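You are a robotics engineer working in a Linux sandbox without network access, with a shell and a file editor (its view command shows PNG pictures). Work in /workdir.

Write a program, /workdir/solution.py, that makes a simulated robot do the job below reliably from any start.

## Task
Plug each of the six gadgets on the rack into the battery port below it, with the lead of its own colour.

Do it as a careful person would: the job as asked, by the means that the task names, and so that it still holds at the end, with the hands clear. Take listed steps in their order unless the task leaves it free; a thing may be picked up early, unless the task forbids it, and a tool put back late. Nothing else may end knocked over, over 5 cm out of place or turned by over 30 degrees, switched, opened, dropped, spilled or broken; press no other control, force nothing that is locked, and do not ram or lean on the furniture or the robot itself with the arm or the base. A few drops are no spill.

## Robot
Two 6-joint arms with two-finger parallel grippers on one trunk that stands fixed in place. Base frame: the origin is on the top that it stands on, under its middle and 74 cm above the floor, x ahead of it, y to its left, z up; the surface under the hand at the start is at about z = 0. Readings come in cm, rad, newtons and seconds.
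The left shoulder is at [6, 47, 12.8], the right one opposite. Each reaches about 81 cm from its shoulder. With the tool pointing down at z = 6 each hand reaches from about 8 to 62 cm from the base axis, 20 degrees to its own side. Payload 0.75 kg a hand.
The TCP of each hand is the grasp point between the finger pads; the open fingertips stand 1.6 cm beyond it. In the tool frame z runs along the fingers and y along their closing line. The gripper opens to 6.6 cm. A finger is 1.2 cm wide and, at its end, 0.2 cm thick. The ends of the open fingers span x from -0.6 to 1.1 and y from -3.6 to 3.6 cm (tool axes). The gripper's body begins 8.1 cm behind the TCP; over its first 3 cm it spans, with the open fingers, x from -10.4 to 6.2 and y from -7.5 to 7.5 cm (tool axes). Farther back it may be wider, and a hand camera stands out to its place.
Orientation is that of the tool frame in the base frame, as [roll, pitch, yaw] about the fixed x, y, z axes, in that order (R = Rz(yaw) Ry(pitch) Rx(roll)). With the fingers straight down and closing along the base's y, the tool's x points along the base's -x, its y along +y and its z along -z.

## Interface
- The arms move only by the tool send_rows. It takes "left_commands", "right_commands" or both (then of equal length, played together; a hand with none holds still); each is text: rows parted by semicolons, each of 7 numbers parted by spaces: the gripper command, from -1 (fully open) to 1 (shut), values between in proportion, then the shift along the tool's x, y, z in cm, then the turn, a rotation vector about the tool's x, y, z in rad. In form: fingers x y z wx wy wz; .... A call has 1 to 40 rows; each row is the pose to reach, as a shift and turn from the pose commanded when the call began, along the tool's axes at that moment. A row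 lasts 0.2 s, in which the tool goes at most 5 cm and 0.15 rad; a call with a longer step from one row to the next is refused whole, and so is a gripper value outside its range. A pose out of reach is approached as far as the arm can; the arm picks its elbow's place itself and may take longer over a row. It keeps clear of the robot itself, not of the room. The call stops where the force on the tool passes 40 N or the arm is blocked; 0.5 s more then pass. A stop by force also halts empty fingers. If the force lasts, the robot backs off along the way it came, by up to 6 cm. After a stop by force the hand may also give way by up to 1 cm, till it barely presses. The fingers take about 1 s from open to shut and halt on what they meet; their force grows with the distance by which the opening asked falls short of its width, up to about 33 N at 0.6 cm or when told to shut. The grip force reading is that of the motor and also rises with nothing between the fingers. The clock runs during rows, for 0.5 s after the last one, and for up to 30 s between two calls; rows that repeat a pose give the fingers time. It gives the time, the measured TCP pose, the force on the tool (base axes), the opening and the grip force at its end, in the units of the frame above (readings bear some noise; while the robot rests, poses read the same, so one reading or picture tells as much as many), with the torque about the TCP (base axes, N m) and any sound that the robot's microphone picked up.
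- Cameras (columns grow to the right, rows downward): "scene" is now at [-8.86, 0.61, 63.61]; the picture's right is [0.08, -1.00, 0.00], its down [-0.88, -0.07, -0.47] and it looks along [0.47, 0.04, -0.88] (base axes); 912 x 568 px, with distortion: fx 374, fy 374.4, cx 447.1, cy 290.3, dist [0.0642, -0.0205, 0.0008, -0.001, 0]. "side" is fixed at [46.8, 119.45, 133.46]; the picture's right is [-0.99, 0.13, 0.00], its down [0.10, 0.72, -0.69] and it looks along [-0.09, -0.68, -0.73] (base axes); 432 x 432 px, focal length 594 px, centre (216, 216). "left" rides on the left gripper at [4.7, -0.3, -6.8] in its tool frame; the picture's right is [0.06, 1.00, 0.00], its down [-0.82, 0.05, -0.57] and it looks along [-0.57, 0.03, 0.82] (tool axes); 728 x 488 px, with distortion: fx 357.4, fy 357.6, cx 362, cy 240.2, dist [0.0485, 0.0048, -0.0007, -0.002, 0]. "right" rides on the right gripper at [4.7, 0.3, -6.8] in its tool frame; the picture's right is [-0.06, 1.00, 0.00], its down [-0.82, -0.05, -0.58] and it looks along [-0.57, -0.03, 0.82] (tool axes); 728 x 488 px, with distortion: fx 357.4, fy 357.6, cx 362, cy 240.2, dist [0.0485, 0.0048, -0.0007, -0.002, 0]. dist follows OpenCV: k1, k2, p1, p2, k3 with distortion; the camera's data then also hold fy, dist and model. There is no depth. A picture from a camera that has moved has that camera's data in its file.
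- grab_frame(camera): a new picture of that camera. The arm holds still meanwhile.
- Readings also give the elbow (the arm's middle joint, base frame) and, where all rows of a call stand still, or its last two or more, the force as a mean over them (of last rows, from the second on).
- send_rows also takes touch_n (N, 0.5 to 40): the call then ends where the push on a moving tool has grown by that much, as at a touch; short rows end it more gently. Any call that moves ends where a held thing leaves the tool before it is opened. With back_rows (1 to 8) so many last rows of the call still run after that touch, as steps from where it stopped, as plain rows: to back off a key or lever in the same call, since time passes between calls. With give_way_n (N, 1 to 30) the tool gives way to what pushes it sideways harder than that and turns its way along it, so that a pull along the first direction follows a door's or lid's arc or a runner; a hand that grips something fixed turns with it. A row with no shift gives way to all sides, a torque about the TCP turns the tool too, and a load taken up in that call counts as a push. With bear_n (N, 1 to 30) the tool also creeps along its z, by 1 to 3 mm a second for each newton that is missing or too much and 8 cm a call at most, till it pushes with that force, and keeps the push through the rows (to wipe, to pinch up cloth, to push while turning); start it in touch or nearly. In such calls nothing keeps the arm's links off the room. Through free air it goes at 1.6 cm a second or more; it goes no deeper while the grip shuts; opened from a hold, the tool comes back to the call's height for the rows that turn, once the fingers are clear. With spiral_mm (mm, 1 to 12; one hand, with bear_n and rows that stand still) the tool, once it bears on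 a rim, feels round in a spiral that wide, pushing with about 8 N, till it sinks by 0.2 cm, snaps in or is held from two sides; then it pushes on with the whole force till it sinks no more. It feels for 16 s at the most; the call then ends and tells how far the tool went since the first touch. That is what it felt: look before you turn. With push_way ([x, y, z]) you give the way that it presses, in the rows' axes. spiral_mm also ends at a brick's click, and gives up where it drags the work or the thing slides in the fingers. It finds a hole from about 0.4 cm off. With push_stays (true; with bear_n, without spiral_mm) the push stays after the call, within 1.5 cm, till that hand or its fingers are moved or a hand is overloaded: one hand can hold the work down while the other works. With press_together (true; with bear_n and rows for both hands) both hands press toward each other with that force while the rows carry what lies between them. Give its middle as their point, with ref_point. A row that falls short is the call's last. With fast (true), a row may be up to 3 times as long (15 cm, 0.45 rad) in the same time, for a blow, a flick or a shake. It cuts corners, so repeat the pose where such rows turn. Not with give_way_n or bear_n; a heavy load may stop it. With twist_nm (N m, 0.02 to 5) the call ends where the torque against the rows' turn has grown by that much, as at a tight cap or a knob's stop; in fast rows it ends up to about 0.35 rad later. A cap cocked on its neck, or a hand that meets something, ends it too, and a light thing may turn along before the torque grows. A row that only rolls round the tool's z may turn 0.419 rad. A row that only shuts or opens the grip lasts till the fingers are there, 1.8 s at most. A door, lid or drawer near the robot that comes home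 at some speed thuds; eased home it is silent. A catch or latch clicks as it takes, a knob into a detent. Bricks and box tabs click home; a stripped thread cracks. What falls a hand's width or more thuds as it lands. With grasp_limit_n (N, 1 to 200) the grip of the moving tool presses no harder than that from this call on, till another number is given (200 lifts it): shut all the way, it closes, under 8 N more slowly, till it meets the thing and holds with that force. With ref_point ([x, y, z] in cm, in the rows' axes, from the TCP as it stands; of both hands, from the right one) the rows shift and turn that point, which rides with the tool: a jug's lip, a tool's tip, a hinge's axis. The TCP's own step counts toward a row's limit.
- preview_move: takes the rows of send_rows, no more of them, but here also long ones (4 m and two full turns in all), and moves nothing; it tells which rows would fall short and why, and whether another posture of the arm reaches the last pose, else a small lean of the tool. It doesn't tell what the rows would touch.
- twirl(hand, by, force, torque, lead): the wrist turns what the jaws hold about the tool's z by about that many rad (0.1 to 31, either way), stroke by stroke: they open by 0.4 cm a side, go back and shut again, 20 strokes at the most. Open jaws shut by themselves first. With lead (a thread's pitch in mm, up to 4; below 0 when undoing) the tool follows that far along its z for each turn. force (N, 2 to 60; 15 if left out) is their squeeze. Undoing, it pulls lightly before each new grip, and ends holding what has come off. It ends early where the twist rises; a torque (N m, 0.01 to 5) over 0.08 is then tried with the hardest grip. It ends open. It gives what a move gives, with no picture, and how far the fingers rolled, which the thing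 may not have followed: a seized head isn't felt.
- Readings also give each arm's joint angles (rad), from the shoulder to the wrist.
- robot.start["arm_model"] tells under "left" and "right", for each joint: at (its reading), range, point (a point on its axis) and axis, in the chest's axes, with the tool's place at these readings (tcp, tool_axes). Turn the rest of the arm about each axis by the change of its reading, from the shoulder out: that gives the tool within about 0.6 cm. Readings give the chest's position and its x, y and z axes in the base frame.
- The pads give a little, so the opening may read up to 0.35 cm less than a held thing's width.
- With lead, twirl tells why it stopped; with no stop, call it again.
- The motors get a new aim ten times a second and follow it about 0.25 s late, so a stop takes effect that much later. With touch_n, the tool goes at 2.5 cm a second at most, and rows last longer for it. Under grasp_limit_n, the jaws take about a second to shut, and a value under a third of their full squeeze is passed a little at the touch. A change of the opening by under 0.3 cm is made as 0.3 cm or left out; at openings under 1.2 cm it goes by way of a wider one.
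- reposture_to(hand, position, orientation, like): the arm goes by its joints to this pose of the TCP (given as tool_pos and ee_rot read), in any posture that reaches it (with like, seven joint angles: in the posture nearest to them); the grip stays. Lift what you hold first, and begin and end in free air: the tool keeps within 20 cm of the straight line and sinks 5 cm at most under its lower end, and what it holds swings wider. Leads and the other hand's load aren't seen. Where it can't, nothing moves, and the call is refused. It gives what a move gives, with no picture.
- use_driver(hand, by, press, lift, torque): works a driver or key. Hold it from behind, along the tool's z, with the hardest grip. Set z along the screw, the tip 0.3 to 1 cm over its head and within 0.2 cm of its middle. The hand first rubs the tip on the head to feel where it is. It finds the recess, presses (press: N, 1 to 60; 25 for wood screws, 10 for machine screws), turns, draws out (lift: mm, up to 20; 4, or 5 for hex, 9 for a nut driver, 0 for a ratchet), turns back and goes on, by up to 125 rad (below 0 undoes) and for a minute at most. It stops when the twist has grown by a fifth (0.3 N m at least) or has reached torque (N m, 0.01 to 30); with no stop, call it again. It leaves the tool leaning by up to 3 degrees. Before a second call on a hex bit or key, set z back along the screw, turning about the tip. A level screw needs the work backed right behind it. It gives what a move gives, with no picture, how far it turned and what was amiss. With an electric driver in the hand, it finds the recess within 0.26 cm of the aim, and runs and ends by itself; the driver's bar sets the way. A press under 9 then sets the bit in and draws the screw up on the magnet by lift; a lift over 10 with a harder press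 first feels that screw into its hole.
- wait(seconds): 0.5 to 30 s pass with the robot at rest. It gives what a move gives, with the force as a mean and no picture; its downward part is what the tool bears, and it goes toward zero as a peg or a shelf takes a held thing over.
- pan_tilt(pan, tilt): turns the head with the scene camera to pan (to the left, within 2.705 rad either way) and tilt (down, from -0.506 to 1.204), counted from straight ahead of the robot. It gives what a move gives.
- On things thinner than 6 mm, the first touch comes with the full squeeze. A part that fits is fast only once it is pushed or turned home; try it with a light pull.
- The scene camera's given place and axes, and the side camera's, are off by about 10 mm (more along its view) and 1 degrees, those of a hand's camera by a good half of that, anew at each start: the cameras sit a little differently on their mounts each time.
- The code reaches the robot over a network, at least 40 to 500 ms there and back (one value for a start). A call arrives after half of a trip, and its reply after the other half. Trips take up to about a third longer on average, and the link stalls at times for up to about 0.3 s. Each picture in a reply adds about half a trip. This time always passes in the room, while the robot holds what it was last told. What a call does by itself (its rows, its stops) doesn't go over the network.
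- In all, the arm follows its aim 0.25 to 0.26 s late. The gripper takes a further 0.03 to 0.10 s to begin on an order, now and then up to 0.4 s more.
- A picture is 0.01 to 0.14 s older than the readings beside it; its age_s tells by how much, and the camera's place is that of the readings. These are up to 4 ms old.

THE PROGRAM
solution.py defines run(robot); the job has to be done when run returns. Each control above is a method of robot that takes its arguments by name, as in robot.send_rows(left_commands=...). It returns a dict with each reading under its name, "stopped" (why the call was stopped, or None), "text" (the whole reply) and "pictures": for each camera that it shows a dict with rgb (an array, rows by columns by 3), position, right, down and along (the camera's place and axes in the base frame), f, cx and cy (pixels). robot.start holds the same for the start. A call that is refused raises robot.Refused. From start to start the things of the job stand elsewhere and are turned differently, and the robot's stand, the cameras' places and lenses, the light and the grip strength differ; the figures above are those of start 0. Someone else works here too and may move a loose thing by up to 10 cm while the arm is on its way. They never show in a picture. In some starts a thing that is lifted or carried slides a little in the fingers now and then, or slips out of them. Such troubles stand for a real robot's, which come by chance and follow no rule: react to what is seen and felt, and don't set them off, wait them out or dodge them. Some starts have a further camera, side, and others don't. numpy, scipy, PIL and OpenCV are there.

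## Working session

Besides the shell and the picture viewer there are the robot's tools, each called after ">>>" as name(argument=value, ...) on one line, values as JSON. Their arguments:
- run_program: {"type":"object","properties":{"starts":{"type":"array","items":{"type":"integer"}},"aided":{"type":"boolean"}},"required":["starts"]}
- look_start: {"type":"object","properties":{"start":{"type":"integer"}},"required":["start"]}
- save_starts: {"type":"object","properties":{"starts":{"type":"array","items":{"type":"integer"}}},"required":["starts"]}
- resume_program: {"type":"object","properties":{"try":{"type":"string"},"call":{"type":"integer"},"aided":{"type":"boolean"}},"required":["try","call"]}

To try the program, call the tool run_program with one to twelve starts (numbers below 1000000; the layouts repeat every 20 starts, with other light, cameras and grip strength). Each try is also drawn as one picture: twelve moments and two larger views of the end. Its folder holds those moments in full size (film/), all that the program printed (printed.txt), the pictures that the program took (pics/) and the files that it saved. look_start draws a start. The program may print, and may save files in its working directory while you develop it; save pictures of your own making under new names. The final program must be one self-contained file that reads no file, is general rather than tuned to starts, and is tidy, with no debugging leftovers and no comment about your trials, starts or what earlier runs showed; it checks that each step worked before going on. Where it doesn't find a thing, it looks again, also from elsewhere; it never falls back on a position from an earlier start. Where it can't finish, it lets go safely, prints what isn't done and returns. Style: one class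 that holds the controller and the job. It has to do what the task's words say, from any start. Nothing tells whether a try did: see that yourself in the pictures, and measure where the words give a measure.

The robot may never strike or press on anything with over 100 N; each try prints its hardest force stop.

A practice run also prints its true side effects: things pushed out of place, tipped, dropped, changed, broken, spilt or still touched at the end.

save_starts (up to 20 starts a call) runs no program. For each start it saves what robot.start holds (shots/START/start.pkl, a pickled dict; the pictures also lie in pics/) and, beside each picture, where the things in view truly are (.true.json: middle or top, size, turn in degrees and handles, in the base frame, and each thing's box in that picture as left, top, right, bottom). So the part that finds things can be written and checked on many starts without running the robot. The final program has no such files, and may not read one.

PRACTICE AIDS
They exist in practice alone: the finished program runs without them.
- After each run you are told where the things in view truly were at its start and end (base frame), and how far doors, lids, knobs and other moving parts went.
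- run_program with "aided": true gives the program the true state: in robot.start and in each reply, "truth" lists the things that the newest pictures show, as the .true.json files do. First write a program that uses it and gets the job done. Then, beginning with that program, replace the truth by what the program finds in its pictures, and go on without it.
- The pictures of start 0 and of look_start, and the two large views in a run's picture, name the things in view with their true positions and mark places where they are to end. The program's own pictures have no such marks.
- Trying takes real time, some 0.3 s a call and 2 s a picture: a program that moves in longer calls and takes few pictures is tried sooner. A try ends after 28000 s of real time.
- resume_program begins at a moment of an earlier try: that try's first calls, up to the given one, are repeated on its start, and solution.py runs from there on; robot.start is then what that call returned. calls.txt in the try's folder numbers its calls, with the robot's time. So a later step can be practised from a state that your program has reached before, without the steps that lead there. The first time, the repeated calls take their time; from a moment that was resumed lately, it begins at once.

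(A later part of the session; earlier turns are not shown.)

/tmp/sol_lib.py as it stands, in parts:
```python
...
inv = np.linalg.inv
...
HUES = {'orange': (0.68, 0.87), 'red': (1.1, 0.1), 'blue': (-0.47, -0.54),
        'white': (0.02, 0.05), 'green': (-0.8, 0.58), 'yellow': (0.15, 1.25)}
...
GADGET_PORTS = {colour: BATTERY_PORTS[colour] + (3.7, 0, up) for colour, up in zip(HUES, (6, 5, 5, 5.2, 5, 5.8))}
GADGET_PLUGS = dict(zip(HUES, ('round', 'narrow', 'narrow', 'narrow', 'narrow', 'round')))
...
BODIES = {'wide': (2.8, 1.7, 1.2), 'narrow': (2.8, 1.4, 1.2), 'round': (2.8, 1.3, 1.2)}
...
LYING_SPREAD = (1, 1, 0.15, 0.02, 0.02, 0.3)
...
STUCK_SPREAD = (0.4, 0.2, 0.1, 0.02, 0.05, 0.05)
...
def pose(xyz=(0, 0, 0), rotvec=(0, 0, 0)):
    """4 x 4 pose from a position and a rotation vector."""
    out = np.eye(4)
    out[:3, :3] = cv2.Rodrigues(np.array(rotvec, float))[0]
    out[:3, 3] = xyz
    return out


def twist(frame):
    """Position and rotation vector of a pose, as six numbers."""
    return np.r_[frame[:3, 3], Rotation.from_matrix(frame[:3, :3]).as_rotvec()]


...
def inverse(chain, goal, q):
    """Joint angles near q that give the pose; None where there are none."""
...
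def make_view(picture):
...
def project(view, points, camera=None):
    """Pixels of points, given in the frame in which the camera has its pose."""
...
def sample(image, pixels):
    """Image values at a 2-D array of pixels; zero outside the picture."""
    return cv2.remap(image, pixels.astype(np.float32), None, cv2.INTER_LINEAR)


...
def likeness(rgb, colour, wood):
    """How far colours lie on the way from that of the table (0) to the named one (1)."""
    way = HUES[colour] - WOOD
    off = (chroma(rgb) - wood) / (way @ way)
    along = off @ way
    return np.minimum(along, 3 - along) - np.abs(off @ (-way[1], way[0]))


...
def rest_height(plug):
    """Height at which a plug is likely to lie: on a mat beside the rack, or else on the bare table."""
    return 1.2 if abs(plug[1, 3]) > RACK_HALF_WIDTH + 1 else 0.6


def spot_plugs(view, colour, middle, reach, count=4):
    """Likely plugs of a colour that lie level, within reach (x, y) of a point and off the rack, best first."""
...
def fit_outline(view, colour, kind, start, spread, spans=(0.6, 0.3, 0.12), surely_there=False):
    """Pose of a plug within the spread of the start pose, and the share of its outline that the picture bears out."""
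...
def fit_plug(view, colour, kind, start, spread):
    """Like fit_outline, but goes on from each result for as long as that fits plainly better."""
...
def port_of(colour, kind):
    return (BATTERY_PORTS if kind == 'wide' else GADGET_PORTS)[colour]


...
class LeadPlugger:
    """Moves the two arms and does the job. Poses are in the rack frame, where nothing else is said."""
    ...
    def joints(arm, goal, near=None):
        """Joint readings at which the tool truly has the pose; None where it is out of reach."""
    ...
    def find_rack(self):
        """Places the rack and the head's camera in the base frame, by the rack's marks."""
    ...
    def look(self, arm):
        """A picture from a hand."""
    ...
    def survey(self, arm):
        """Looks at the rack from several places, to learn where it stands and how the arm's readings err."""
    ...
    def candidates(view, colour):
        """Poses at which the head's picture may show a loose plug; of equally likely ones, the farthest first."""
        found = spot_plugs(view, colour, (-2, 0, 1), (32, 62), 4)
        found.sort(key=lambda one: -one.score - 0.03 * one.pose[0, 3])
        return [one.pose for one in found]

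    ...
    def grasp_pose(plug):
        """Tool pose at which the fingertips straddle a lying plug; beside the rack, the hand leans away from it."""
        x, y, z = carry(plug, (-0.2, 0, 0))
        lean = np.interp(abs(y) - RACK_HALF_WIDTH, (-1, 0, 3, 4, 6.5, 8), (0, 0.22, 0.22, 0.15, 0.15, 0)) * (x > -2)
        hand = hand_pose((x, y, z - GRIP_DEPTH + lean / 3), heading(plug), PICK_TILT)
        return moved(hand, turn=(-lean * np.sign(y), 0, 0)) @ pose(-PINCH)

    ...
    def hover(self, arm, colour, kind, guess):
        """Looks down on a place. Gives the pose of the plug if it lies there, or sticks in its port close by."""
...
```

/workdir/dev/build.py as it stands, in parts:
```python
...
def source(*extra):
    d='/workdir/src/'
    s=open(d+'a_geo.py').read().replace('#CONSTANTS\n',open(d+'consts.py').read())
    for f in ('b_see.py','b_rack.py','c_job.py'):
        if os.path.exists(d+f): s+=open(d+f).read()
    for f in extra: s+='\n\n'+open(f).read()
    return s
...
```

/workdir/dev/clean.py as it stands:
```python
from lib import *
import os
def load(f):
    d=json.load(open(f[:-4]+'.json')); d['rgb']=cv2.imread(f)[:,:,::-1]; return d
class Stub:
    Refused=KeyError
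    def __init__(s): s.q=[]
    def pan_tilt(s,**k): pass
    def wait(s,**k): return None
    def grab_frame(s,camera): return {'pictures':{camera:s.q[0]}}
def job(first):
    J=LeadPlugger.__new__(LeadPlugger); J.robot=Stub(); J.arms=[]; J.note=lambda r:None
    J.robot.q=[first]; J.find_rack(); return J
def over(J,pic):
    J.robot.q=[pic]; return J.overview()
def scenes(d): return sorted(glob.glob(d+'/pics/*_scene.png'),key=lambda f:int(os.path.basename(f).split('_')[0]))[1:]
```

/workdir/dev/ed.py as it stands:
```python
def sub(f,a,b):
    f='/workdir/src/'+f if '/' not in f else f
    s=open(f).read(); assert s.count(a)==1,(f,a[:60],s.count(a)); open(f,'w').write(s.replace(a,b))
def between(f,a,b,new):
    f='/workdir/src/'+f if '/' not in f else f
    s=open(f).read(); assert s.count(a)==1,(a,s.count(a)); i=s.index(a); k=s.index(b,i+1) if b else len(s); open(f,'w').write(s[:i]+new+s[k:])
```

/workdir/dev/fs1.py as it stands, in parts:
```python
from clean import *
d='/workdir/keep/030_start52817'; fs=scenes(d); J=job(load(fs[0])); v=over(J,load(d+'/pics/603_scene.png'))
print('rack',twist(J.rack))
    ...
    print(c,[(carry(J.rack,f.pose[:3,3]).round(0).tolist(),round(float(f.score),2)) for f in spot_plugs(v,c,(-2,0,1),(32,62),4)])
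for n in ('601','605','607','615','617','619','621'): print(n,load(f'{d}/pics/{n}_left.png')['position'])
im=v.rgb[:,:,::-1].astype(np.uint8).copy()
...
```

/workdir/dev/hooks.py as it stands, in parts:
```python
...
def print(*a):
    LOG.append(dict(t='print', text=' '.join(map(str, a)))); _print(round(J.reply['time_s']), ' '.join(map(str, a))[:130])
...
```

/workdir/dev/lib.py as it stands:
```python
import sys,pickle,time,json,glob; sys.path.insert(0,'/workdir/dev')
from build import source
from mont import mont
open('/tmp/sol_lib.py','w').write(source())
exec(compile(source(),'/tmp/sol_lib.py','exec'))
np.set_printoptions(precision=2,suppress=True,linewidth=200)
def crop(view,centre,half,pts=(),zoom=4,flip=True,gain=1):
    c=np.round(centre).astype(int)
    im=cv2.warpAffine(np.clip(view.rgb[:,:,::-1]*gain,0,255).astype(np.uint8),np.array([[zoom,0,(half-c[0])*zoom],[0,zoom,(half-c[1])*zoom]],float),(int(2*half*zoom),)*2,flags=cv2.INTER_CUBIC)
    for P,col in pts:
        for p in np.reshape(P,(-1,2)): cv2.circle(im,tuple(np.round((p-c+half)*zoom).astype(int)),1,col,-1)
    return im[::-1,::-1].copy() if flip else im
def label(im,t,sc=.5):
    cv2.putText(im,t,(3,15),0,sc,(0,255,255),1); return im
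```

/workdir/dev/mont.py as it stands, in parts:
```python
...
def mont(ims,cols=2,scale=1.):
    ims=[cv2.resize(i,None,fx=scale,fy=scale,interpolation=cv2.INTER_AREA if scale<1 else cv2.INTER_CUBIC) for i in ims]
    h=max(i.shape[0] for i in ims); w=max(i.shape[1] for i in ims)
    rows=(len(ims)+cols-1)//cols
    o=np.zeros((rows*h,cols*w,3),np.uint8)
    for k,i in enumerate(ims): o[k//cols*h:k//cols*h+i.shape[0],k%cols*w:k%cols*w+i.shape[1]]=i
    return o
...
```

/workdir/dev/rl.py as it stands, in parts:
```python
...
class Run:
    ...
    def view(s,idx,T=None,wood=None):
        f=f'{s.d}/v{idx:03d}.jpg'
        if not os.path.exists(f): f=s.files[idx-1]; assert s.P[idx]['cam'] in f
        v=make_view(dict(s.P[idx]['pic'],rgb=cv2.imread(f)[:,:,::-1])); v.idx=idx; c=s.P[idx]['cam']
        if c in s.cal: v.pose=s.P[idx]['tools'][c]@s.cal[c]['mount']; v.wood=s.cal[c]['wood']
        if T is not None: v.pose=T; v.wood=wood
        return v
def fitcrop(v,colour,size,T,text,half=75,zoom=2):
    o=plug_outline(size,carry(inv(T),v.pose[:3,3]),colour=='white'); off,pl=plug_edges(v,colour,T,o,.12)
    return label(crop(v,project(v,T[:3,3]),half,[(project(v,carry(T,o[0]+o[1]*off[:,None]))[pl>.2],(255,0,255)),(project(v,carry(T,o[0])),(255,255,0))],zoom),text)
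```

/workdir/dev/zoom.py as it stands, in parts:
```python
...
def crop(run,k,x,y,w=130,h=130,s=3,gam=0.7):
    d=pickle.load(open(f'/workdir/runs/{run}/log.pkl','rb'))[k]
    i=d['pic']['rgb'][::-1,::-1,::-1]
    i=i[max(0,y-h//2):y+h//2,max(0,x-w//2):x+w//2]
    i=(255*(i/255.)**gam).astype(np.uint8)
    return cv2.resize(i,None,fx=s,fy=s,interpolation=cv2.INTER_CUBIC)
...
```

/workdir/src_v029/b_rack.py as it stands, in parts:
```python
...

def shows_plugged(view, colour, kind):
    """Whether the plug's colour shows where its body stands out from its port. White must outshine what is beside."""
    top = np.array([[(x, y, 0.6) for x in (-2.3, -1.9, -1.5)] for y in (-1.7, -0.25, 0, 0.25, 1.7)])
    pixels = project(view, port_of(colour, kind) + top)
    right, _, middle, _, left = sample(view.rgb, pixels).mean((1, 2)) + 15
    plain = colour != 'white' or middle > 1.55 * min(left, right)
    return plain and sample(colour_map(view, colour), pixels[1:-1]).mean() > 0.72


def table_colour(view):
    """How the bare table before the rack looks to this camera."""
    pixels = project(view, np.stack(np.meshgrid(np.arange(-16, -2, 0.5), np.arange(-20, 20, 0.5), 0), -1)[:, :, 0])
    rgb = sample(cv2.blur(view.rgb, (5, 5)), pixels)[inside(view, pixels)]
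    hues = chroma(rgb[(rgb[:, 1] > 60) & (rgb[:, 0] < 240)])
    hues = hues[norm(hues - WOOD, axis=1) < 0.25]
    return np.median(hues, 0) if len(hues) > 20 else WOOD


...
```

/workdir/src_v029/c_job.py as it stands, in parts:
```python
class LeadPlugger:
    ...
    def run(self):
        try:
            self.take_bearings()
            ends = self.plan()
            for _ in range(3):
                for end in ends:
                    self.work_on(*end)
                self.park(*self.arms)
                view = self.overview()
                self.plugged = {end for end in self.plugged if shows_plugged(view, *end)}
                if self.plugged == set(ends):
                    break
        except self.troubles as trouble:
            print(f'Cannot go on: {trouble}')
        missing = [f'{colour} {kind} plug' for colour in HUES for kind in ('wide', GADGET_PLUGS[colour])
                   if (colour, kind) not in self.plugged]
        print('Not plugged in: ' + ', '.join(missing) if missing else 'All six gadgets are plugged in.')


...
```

View /workdir/pics/h.png

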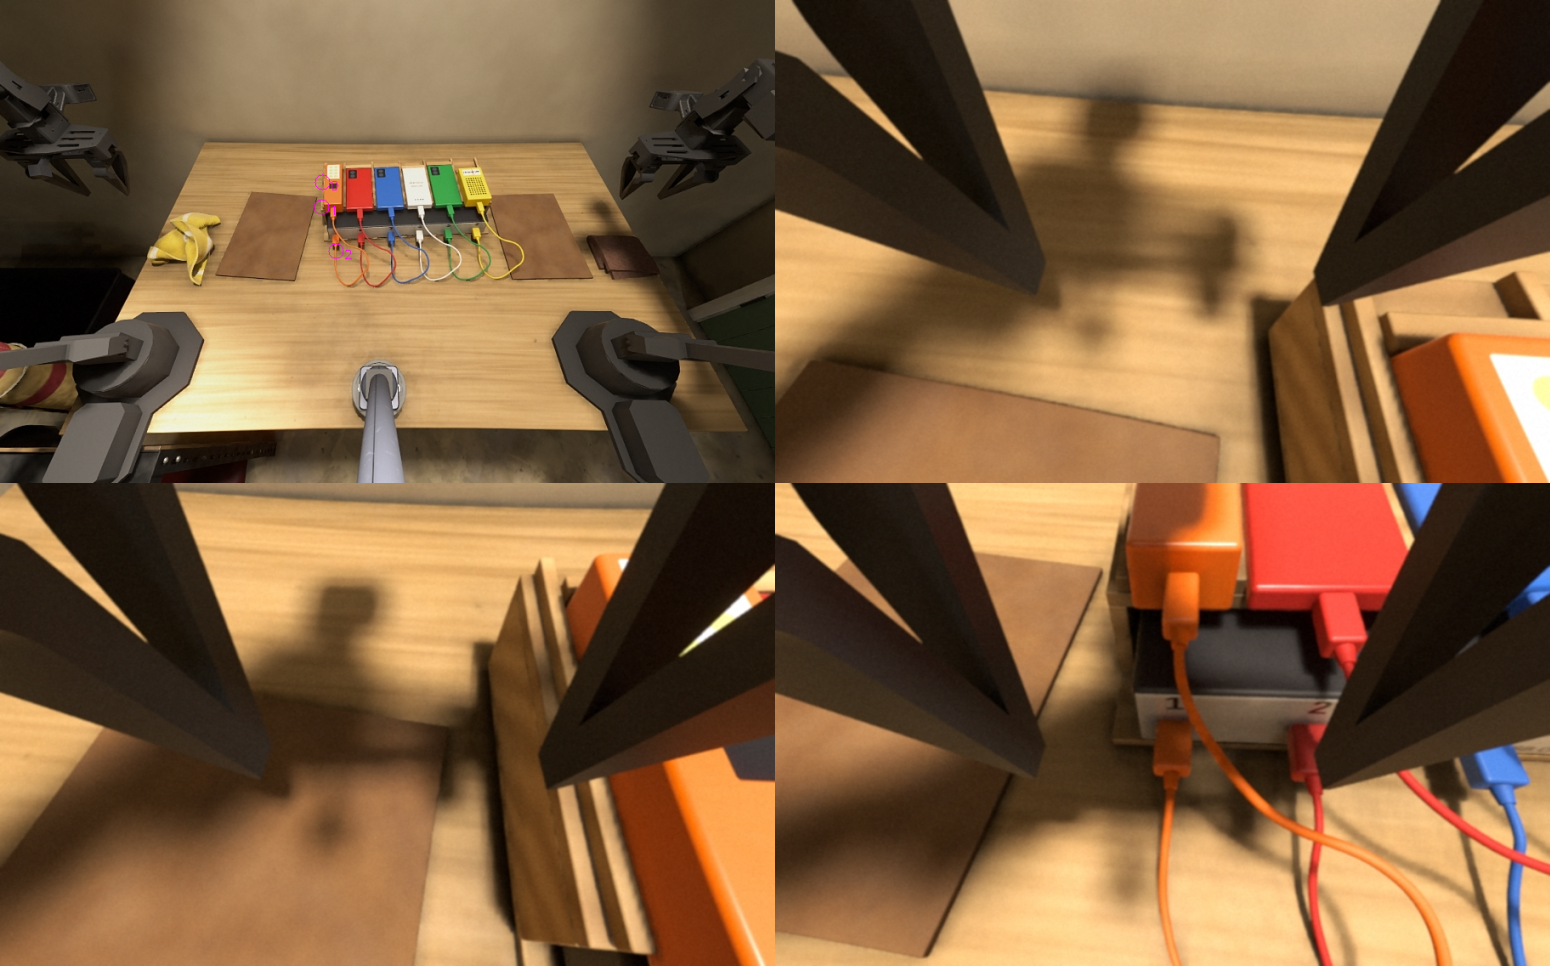

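```bash
cd /workdir/dev && cat >> clean.py <<'EOF'
def replay(d):
    """job with calibrated arms from the pictures of a clean run (needs shots/START)"""
    n=d.split('start')[-1]; st=pickle.load(open(f'/workdir/shots/{n}/start.pkl','rb'))
    r=Stub(); r.start=st; J=LeadPlugger(r); J.note=lambda r:None
    for a in J.arms: a.mount=a.given_mount=inv(a.read)@make_view(st['pictures'][a.name]).given
    fs=scenes(d); r.q=[load(fs[0])]; J.find_rack(); end=int(os.path.basename(fs[1]).split('_')[0])
    for a in J.arms:
        todo=[f for f in sorted(glob.glob(d+f'/pics/*_{a.name}.png'))[1:] if int(os.path.basename(f).split('_')[0])<end]
        J.move=lambda arm,*g,**k: at(J,arm,todo.pop(0))
        J.survey(a)
    return J
def at(J,arm,f):
    p=load(f); J.robot.q=[p]; arm.read=make_view(p).given@inv(arm.given_mount)
    keep=arm.offsets; arm.offsets=np.zeros(6); q=J.joints(arm,inv(arm.rack)@arm.read); arm.offsets=keep
    arm.q=inverse(arm.chain,arm.read,arm.q) if q is None else q
def hand(J,f):
    arm=J.arms['right' in f]; at(J,arm,f); return arm,J.look(arm)
EOF
cat > fs2.py <<'EOF'
from clean import *
from rl import fitcrop
d='/workdir/keep/030_start52817'; J=replay(d); v=over(J,load(d+'/pics/603_scene.png')); C=J.candidates(v,'orange'); ims=[]
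for n,g in (('605',0),('607',1)):
    J.move=lambda arm,*g,**k: at(J,arm,f'{d}/pics/{n}_left.png'); J.resync=lambda *a:None
    p=J.hover(J.arms[0],'orange','round',C[g]); print(n,None if p is None else twist(p))
    if p is not None:
        a,w=hand(J,f'{d}/pics/{n}_left.png'); print(fit_outline(w,'orange','round',p,LYING_SPREAD)[1],twist(J.grasp_pose(p))); ims.append(fitcrop(w,'orange',BODIES['round'],p,n,120))
cv2.imwrite('/workdir/pics/h.png',mont(ims,2,1))
EOF
python3 fs2.py
```

```text
605 None
607 NoneTraceback (most recent call last):
  File "/workdir/dev/fs2.py", line 9, in <module>
    cv2.imwrite('/workdir/pics/h.png',mont(ims,2,1))
                                      ~~~~^^^^^^^^^
  File "/workdir/dev/mont.py", line 4, in mont
    h=max(i.shape[0] for i in ims); w=max(i.shape[1] for i in ims)
ValueError: max() iterable argument is empty
```

View /workdir/pics/h.png

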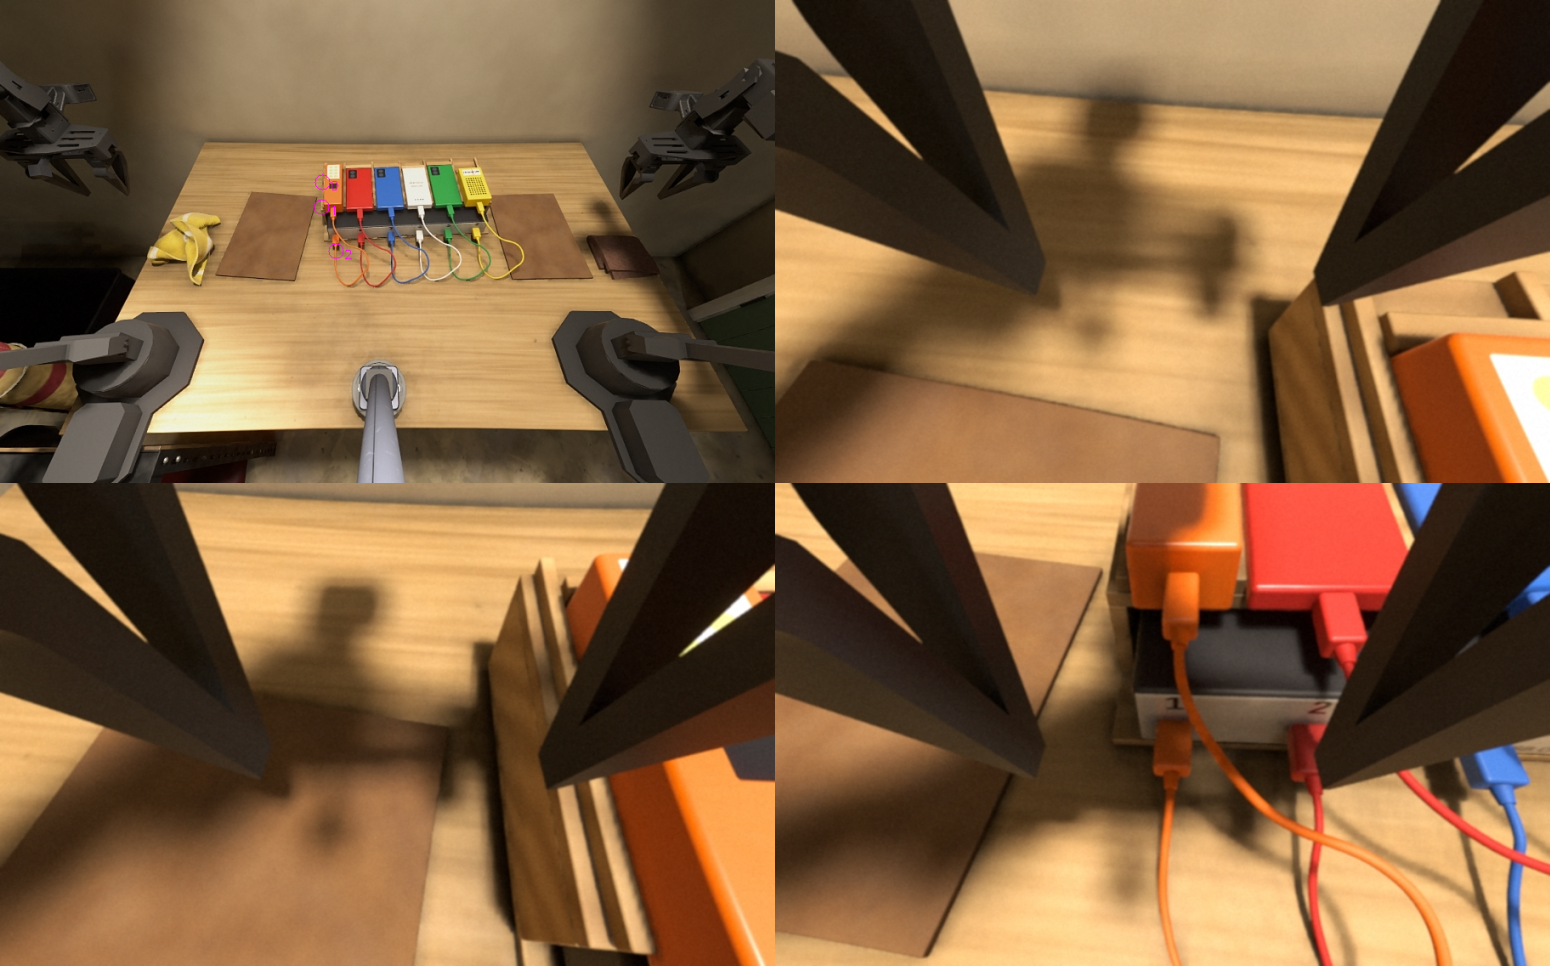

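```bash
cd /workdir/dev && cat > fs2.py <<'EOF'
from clean import *
from rl import fitcrop
d='/workdir/keep/030_start52817'; J=replay(d); v=over(J,load(d+'/pics/603_scene.png')); C=J.candidates(v,'orange'); ims=[]
print([ (a.errors,len(a.sightings)) for a in J.arms])
rng=np.random.default_rng(0)
for n,g in (('605',0),('607',1),('617',1)):
    a,w=hand(J,f'{d}/pics/{n}_left.png'); guess=C[g]; best=[]
    for t in range(6):
        for found in spot_plugs(w,'orange',(*guess[:2,3]+rng.normal(0,.2,2),rest_height(guess)),(12,12),5):
            p,s=fit_plug(w,'orange','round',found.pose,LYING_SPREAD); best.append((s,found.score,p))
    best.sort(key=lambda b:-b[0])
    for s,sc,p in best[:3]: print(n,round(s,2),round(sc,2),twist(p))
    if best: ims.append(fitcrop(w,'orange',BODIES['round'],best[0][2],n,120))
a,w=hand(J,f'{d}/pics/619_left.png'); p,s=fit_outline(w,'orange','round',pose(port_of('orange','round')-(1.7,0,0)),STUCK_SPREAD); print(s); ims.append(fitcrop(w,'orange',BODIES['round'],p,'619',120))
cv2.imwrite('/workdir/pics/h.png',mont(ims,4,1))
EOF
python3 fs2.py
```

```text
[(array([-0.93, -0.65, -0.43, -0.02,  0.01,  0.01,  0.04,  0.03,  0.  ,  0.3 ,  0.23,  0.45, -0.01, -0.01,  0.01]), 7), (array([-0.21,  0.03, -0.09, -0.  , -0.  ,  0.  ,  0.01,  0.02, -0.01,  0.43,  0.92, -0.  ,  0.  , -0.01,  0.  ]), 8)]
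607 0.55 0.35 [ 6.41 21.15  0.6  -0.01 -0.    3.14]
607 0.55 0.36 [ 6.4  21.15  0.6  -0.01 -0.    3.13]
617 0.0 0.39 [ 6.18 21.02  0.6   0.    0.    2.79]
617 0.0 0.39 [ 6.25 21.02  0.6   0.    0.    2.79]
617 0.0 0.37 [ 6.31 21.04  0.6   0.    0.    2.79]
0.30829333612246923
```

View /workdir/pics/h.png

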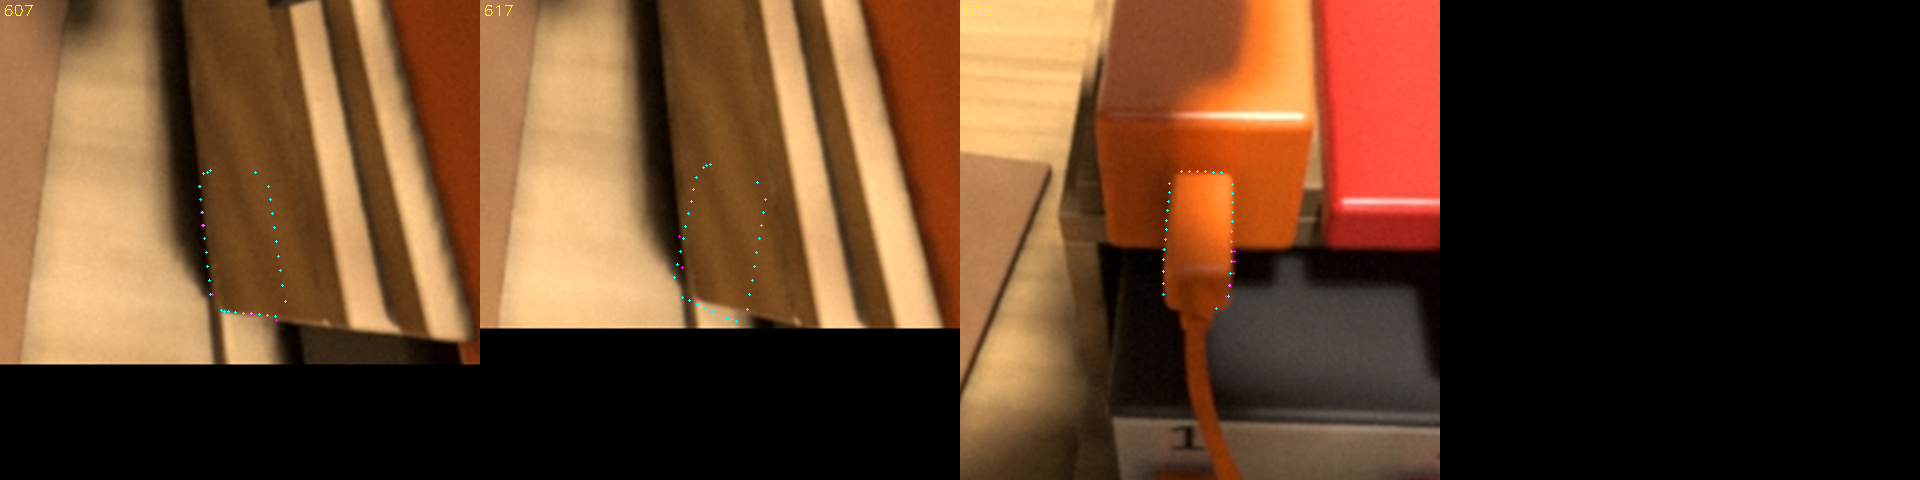

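```bash
cd /workdir/dev && ls -la /tmp/*.pkl; cat ver2.py; ls ../runs/027_start131 | head -20; cat > fin3.py <<'EOF'
from clean import *
E=[(c,k) for c in HUES for k in ('wide',GADGET_PLUGS[c])]
ims=[]
for n,f,a,b in pickle.load(open('/workdir/keep/fin.pkl','rb')):
    if n[9:] not in('4193','52817','153','777002'): continue
    for c,k in E:
        if c not in('orange','yellow','white'): continue
        top = np.array([[(x, y, 0.6) for x in (-2.6, -2.3, -2.0)] for y in (-1.7, -0.25, 0, 0.25, 1.7)])+port_of(c,k)
        x,y,z=GADGET_PORTS[c]; g=np.array([[(x+1.2,y+o,2*z-7.5) for o in(-1,0,1)]])
        P=sample(b.rgb,project(b,top)); T=sample(f.rgb,project(f,top)); G=sample(b.rgb,project(b,g))
        print(n[9:],c,k,'rgb',P[2].mean(0).round(),'then',T[2].mean(0).round(),'ref',G[0].mean(0).round(),'like',likeness(P,c,b.wood).mean(1),'%.2f %.2f'%(likeness(T,c,b.wood)[1:-1].mean(),likeness(G,c,b.wood).mean()))
        ims.append(crop(b,project(b,top[2,1]),20,[(project(b,top),(255,0,255)),(project(b,g),(255,0,0))],7,False))
cv2.imwrite('/workdir/pics/h.png',mont(ims,6,1))
EOF
python3 fin3.py
```

```text
-rw-r--r-- 1 agent agent  13106 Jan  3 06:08 /tmp/poses.pkl
-rw-r--r-- 1 agent agent 219173 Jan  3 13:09 /tmp/ver.pkl
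from rl import *
S=pickle.load(open('/tmp/ver.pkl','rb')); out=[]; R=None
for name,idx,last,T,wood,lab in S:
    if not(last or name[:3] in('020','022') and idx%3==0): continue
    if R is None or R.name!=name: R=Run(name.replace('_','_start'))
    v=R.view(idx,T,wood)
    c=np.round(project(v,(0,0,4))).astype(int); x0,y0=max(0,c[0]-200),max(0,c[1]-70)
    v.rgb=v.rgb[y0:y0+160,x0:x0+400].copy(); v.centre=v.centre-(x0,y0)
    out.append((name,idx,last,v,lab))
pickle.dump(out,open('/tmp/ver2.pkl','wb')); print(len(out))
calls.txt
film.png
log.pkl
printed.txt
solution.py
153 orange wide rgb [232. 113.  40.] then [115.  86.  53.] ref [254. 132.  44.] like [0.3  0.92 0.88 0.82 0.04] 0.04 0.83
153 orange round rgb [248. 133.  57.] then [31. 17. 14.] ref [254. 132.  44.] like [-0.53  0.62  0.66  0.51 -0.14] -0.45 0.83
153 white wide rgb [248. 241. 226.] then [122.  95.  62.] ref [253. 248. 235.] like [-0.03  1.    1.01  1.02  0.02] -0.07 1.06
153 white narrow rgb [254. 251. 236.] then [45. 42. 39.] ref [253. 248. 235.] like [0.86 1.07 1.05 1.04 0.94] 0.95 1.06
153 yellow wide rgb [246. 206.  50.] then [115.  89.  56.] ref [254. 219.  53.] like [-0.06  0.85  0.93  0.92  0.12] -0.03 0.92
153 yellow round rgb [254. 218.  61.] then [28. 21. 15.] ref [254. 219.  53.] like [ 0.02  0.77  0.8   0.75 -0.25] -0.26 0.92
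4193 orange wide rgb [253. 124.  50.] then [157. 112.  68.] ref [254. 165.  77.] like [0.2  0.64 0.69 0.6  0.12] 0.04 0.27
4193 orange round rgb [254. 162.  83.] then [49. 20. 10.] ref [254. 165.  77.] like [-0.24  0.28  0.31  0.28  0.21] -0.07 0.27
4193 white wide rgb [254. 254. 242.] then [171. 126.  80.] ref [254. 254. 246.] like [-0.04  1.07  1.1   1.12  0.05] -0.07 1.17
4193 white narrow rgb [254. 254. 242.] then [60. 51. 46.] ref [254. 254. 246.] like [0.81 1.14 1.13 1.07 0.96] 0.90 1.17
4193 yellow wide rgb [255. 248.  93.] then [159. 114.  69.] ref [255. 252. 100.] like [-0.01  0.26  0.31  0.31  0.21] -0.02 0.24
4193 yellow round rgb [255. 252. 103.] then [40. 27. 14.] ref [255. 252. 100.] like [ 0.12  0.19  0.21  0.2  -0.05] -0.10 0.24
52817 orange wide rgb [221. 111.  45.] then [123.  91.  53.] ref [233. 137.  62.] like [0.21 0.8  0.69 0.57 0.1 ] 0.10 0.56
52817 orange round rgb [235. 137.  69.] then [29. 16. 11.] ref [233. 137.  62.] like [-0.55  0.34  0.39  0.32 -0.32] -0.41 0.56
52817 white wide rgb [237. 233. 219.] then [132. 100.  63.] ref [235. 234. 225.] like [-0.06  1.09  1.1   1.09  0.06] -0.12 1.16
52817 white narrow rgb [235. 233. 223.] then [48. 43. 38.] ref [235. 234. 225.] like [0.77 1.14 1.15 1.15 0.77] 0.87 1.16
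52817 yellow wide rgb [238. 210.  72.] then [129.  98.  62.] ref [237. 220.  83.] like [-0.    0.5   0.55  0.55  0.15] -0.04 0.41
52817 yellow round rgb [237. 218.  82.] then [30. 22. 16.] ref [237. 220.  83.] like [ 0.02  0.38  0.42  0.4  -0.31] -0.26 0.41
777002 orange wide rgb [214. 105.  43.] then [110.  83.  56.] ref [236. 129.  50.] like [0.19 0.73 0.75 0.72 0.01] 0.02 0.74
777002 orange round rgb [236. 131.  65.] then [29. 18. 14.] ref [236. 129.  50.] like [-0.55  0.44  0.51  0.44 -0.48] -0.32 0.74
777002 white wide rgb [239. 231. 223.] then [119.  93.  63.] ref [243. 239. 232.] like [-0.03  0.97  0.99  0.98  0.01] -0.07 0.98
777002 white narrow rgb [237. 233. 226.] then [42. 40. 39.] ref [243. 239. 232.] like [0.89 0.98 0.98 0.98 0.81] 0.98 0.98
777002 yellow wide rgb [235. 199.  53.] then [120.  92.  62.] ref [244. 214.  59.] like [-0.01  0.82  0.9   0.9   0.32] -0.03 0.85
777002 yellow round rgb [241. 210.  64.] then [27. 22. 19.] ref [244. 214.  59.] like [-0.04  0.67  0.75  0.7  -0.15] -0.29 0.85
```

View /workdir/pics/h.png

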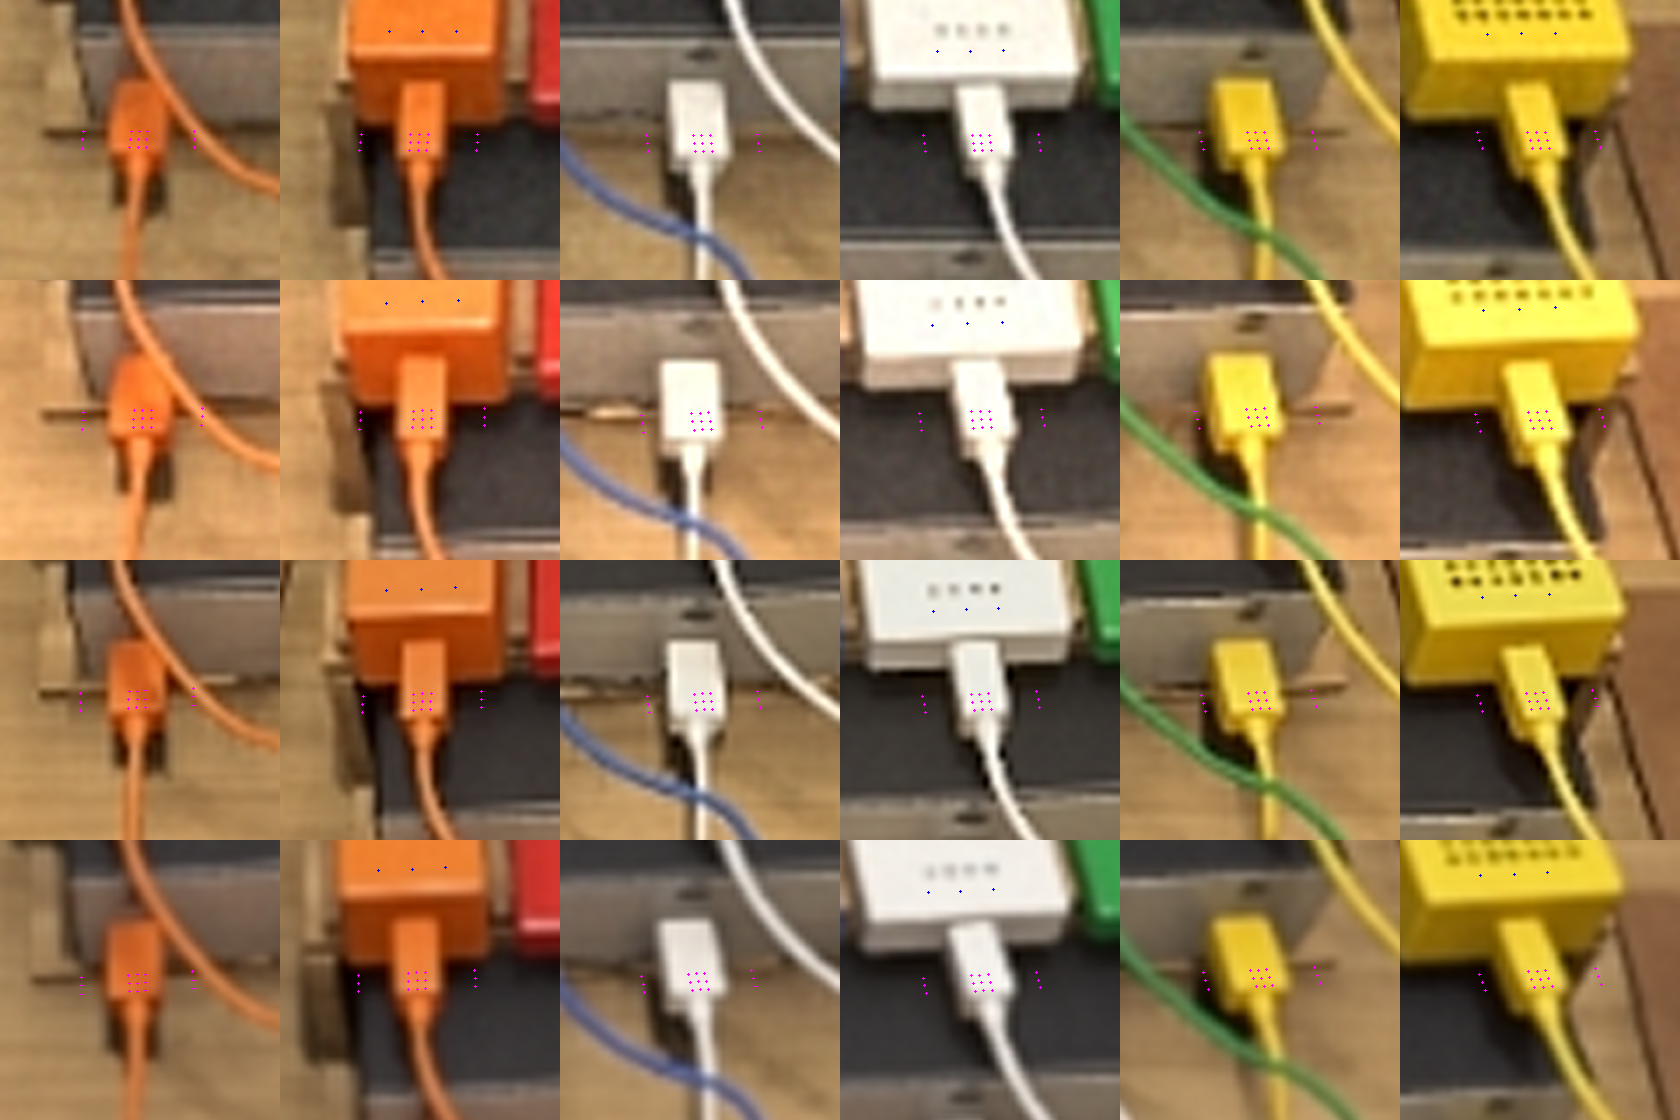

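```bash
cd /workdir/dev && python3 - <<'EOF'
from ed import *
between('b_rack.py','def shows_plugged(','def table_colour(','''def shows_plugged(first, later, colour, kind):
    """Whether the place where a plug stands out from its port has taken on the look of its gadget's top."""
    x, y, z = GADGET_PORTS[colour]
    top = np.array([[(x + 1.2, y + off, 2 * z - 7.5) for off in (-1, 0, 1)]])
    body = port_of(colour, kind) + [[(out, off, 0.6) for out, off in product((-2.6, -2.3, -2), (-0.25, 0, 0.25))]]
    empty, now = (sample(view.rgb, project(view, body)) for view in (first, later))
    way = np.median(sample(later.rgb, project(later, top)), 1) - empty
    return np.percentile(np.sum((now - empty) * way, -1) / np.sum(way ** 2 + 1, -1), 25) > 0.4


''')
sub('c_job.py',"shows_plugged(view, colour, kind)","shows_plugged(self.head.view, view, colour, kind)")
sub('c_job.py',"shows_plugged(view, *end)","shows_plugged(self.head.view, view, *end)")
EOF
cat > fin4.py <<'EOF'
from clean import *
import inspect
exec(inspect.getsource(shows_plugged).replace('shows_plugged','sc').replace(' > 0.4',''))
E=[(c,k) for c in HUES for k in ('wide',GADGET_PLUGS[c])]
P=[];N=[]
for n,f,a,b in pickle.load(open('/workdir/keep/fin.pkl','rb')):
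    P.append([sc(f,b,*e) for e in E]); N.append([sc(f,a,*e) for e in E])
print('plugged min',np.min(P,0),'\nempty max',np.max(N,0))
EOF
python3 fin4.py; cat hooks.py full.py
```

```text
plugged min [0.47 0.9  0.55 0.73 0.81 0.89 0.85 0.9  0.73 0.96 0.76 0.95] 
empty max [-0.02  0.   -0.01 -0.01  0.01 -0.   -0.01 -0.    0.03  0.01 -0.01 -0.  ]
import pickle, time, traceback
np.set_printoptions(precision=2, suppress=True, linewidth=200)
LOG = []
_print = print
def print(*a):
    LOG.append(dict(t='print', text=' '.join(map(str, a)))); _print(round(J.reply['time_s']), ' '.join(map(str, a))[:130])
_fit_plug = fit_outline
def fit_outline(v, colour, kind, start, spread, *a, **k):
    r = _fit_plug(v, colour, kind, start, spread, *a, **k)
    LOG.append(dict(t='fit', views=[(v.idx, v.pose, v.wood)], colour=colour, size=BODIES[kind], start=start, spread=spread, pose=r[0], share=r[1], by=[f.name for f in traceback.extract_stack()[:-1] if f.name[0] != '<' and f.name not in ('fit_plug', 'fit')][-1]))
    return r
class Logged(LeadPlugger):
    n = 0
    truth = {}
    def grab(self, camera):
        r = self.robot.grab_frame(camera=camera); v = make_view(r['pictures'][camera]); self.n += 1; v.idx = self.n
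        self.truth = {t['name']: t for t in r.get('truth', [])}
        LOG.append(dict(t='pic', idx=self.n, cam=camera, pic={k: x for k, x in r['pictures'][camera].items() if k != 'rgb'}, truth=self.truth, keys=list(r), heard=r.get('heard'), time=self.reply['time_s'],
                        tools={a.name: self.tool(a) for a in self.arms}, q={a.name: a.q for a in self.arms}, width={a.name: a.width for a in self.arms}))
        return v
    def send(self, arm, aims, **o):
        q0, a0 = arm.q, arm.aim
        try: return super().send(arm, aims, **o)
        finally:
            LOG.append(dict(t='send', arm=arm.name, q0=q0, q=arm.q, aim0=a0, aims=aims[-4:], known=arm.aim_known, tool=self.tool(arm), o=o, held=arm.held and arm.held.pose,
                            by=[f.name for f in traceback.extract_stack() if f.name not in ('send', 'move', 'press', 'set_fingers')][-1],
                            reply={k: x for k, x in self.reply.items() if k not in ('pictures', 'truth')}))
    def move(self, arm, *goals, **o):
        r = super().move(arm, *goals, **o)
        LOG[-1]['goal'] = goals[-1]
        return r
    def press(self, arm, goal, force=(0, 0, 0)):
        try: return super().press(arm, goal, force)
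        finally: LOG[-1]['force'] = force[0] or min(force[2], 0) / 100; LOG[-1]['goal'] = goal
    def set_on(self, arm, port):
        LOG.append(dict(t='port', port=port)); return super().set_on(arm, port)
    def overview(self, *a):
        v = super().overview(*a); LOG.append(dict(t='over', idx=v.idx, pose=v.pose, rack=self.rack, wood=v.wood)); return v
    def connect(self, colour, kind, wary):
        LOG.append(dict(t='step', colour=colour, kind=kind, time=self.reply['time_s'])); return super().connect(colour, kind, wary)
    def survey(self, arm):
        super().survey(arm)
        e = self.calibrate(arm)
        LOG.append(dict(t='cal', arm=arm.name, rack=arm.rack, offsets=arm.offsets, mount=arm.mount, chain=arm.chain, wood=arm.wood, scene=self.rack, tips=arm.fingertips, given_mount=arm.given_mount,
                        rms=e.std() * 1.5, errors=arm.errors, sightings=[(v.idx, v.q, p, u) for v, p, u in arm.sightings]))
    def save(self):
        pickle.dump(LOG, open('log.pkl', 'wb'))
def run(robot):
    global J
    J = Logged(robot)
    try: J.run()
    finally: J.save()
```

>>> save_starts(starts=[152,153,154,155,156,157,158,159,160,161,162,163,164,166,168,170,777002])

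```text
shots/152: start.pkl, pics/000_scene.true.json, pics/000_right.true.json, pics/000_left.true.json, pics/000_side.true.json
shots/153: start.pkl, pics/000_scene.true.json, pics/000_right.true.json, pics/000_left.true.json, pics/000_side.true.json
shots/154: start.pkl, pics/000_scene.true.json, pics/000_right.true.json, pics/000_left.true.json, pics/000_side.true.json
shots/155: start.pkl, pics/000_scene.true.json, pics/000_right.true.json, pics/000_left.true.json, pics/000_side.true.json
shots/156: start.pkl, pics/000_scene.true.json, pics/000_right.true.json, pics/000_left.true.json, pics/000_side.true.json
shots/157: start.pkl, pics/000_scene.true.json, pics/000_right.true.json, pics/000_left.true.json, pics/000_side.true.json
shots/158: start.pkl, pics/000_scene.true.json, pics/000_right.true.json, pics/000_left.true.json, pics/000_side.true.json
shots/159: start.pkl, pics/000_scene.true.json, pics/000_right.true.json, pics/000_left.true.json, pics/000_side.true.json
shots/160: start.pkl, pics/000_scene.true.json, pics/000_right.true.json, pics/000_left.true.json, pics/000_side.true.json
shots/161: start.pkl, pics/000_scene.true.json, pics/000_right.true.json, pics/000_left.true.json, pics/000_side.true.json
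shots/162: start.pkl, pics/000_scene.true.json, pics/000_right.true.json, pics/000_left.true.json, pics/000_side.true.json
shots/163: start.pkl, pics/000_scene.true.json, pics/000_right.true.json, pics/000_left.true.json, pics/000_side.true.json
shots/164: start.pkl, pics/000_scene.true.json, pics/000_right.true.json, pics/000_left.true.json, pics/000_side.true.json
shots/166: start.pkl, pics/000_scene.true.json, pics/000_right.true.json, pics/000_left.true.json, pics/000_side.true.json
shots/168: start.pkl, pics/000_scene.true.json, pics/000_right.true.json, pics/000_left.true.json, pics/000_side.true.json
shots/170: start.pkl, pics/000_scene.true.json, pics/000_right.true.json, pics/000_left.true.json, pics/000_side.true.json
shots/777002: start.pkl, pics/000_scene.true.json, pics/000_right.true.json, pics/000_left.true.json, pics/000_side.true.json
```

```bash
cd /workdir/dev && cat > fin4.py <<'EOF'
from clean import *
import inspect
src=inspect.getsource(shows_plugged).rsplit(' > ',1)[0]
exec(src.replace('shows_plugged','sc'))
exec(src.replace('shows_plugged','sl').replace('sample(view.rgb','sample(np.log(view.rgb+15)').replace('sample(later.rgb','sample(np.log(later.rgb+15)').replace('** 2 + 1','** 2 + 1e-3'))
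E=[(c,k) for c in HUES for k in ('wide',GADGET_PLUGS[c])]
D=pickle.load(open('/workdir/keep/fin.pkl','rb')); ims=[]
for fn in (sc,sl):
    P=np.array([[fn(f,b,*e) for e in E] for n,f,a,b in D]); N=np.array([[fn(f,a,*e) for e in E] for n,f,a,b in D])
    print('plugged min',np.min(P,0),'\nempty max',np.max(N,0))
    for k in np.argsort(P,None)[:6]:
        i,j=np.unravel_index(k,P.shape); n,f,a,b=D[i]
        ims.append(label(crop(b,project(b,port_of(*E[j])+(1,0,2)),36,[],4,False),f'{n[9:]} {E[j]} {P[i,j]:.2f}'))
cv2.imwrite('/workdir/pics/h.png',mont(ims,6,1))
EOF
python3 fin4.py
```

```text
plugged min [0.47 0.9  0.55 0.73 0.81 0.89 0.85 0.9  0.73 0.96 0.76 0.95] 
empty max [-0.02  0.   -0.01 -0.01  0.01 -0.   -0.01 -0.    0.03  0.01 -0.01 -0.  ]
plugged min [0.36 0.68 0.48 0.77 0.77 0.93 0.89 0.94 0.61 0.95 0.32 0.72] 
empty max [ 0.02  0.01  0.04 -0.01  0.   -0.01 -0.01 -0.01  0.02  0.02  0.   -0.  ]
```

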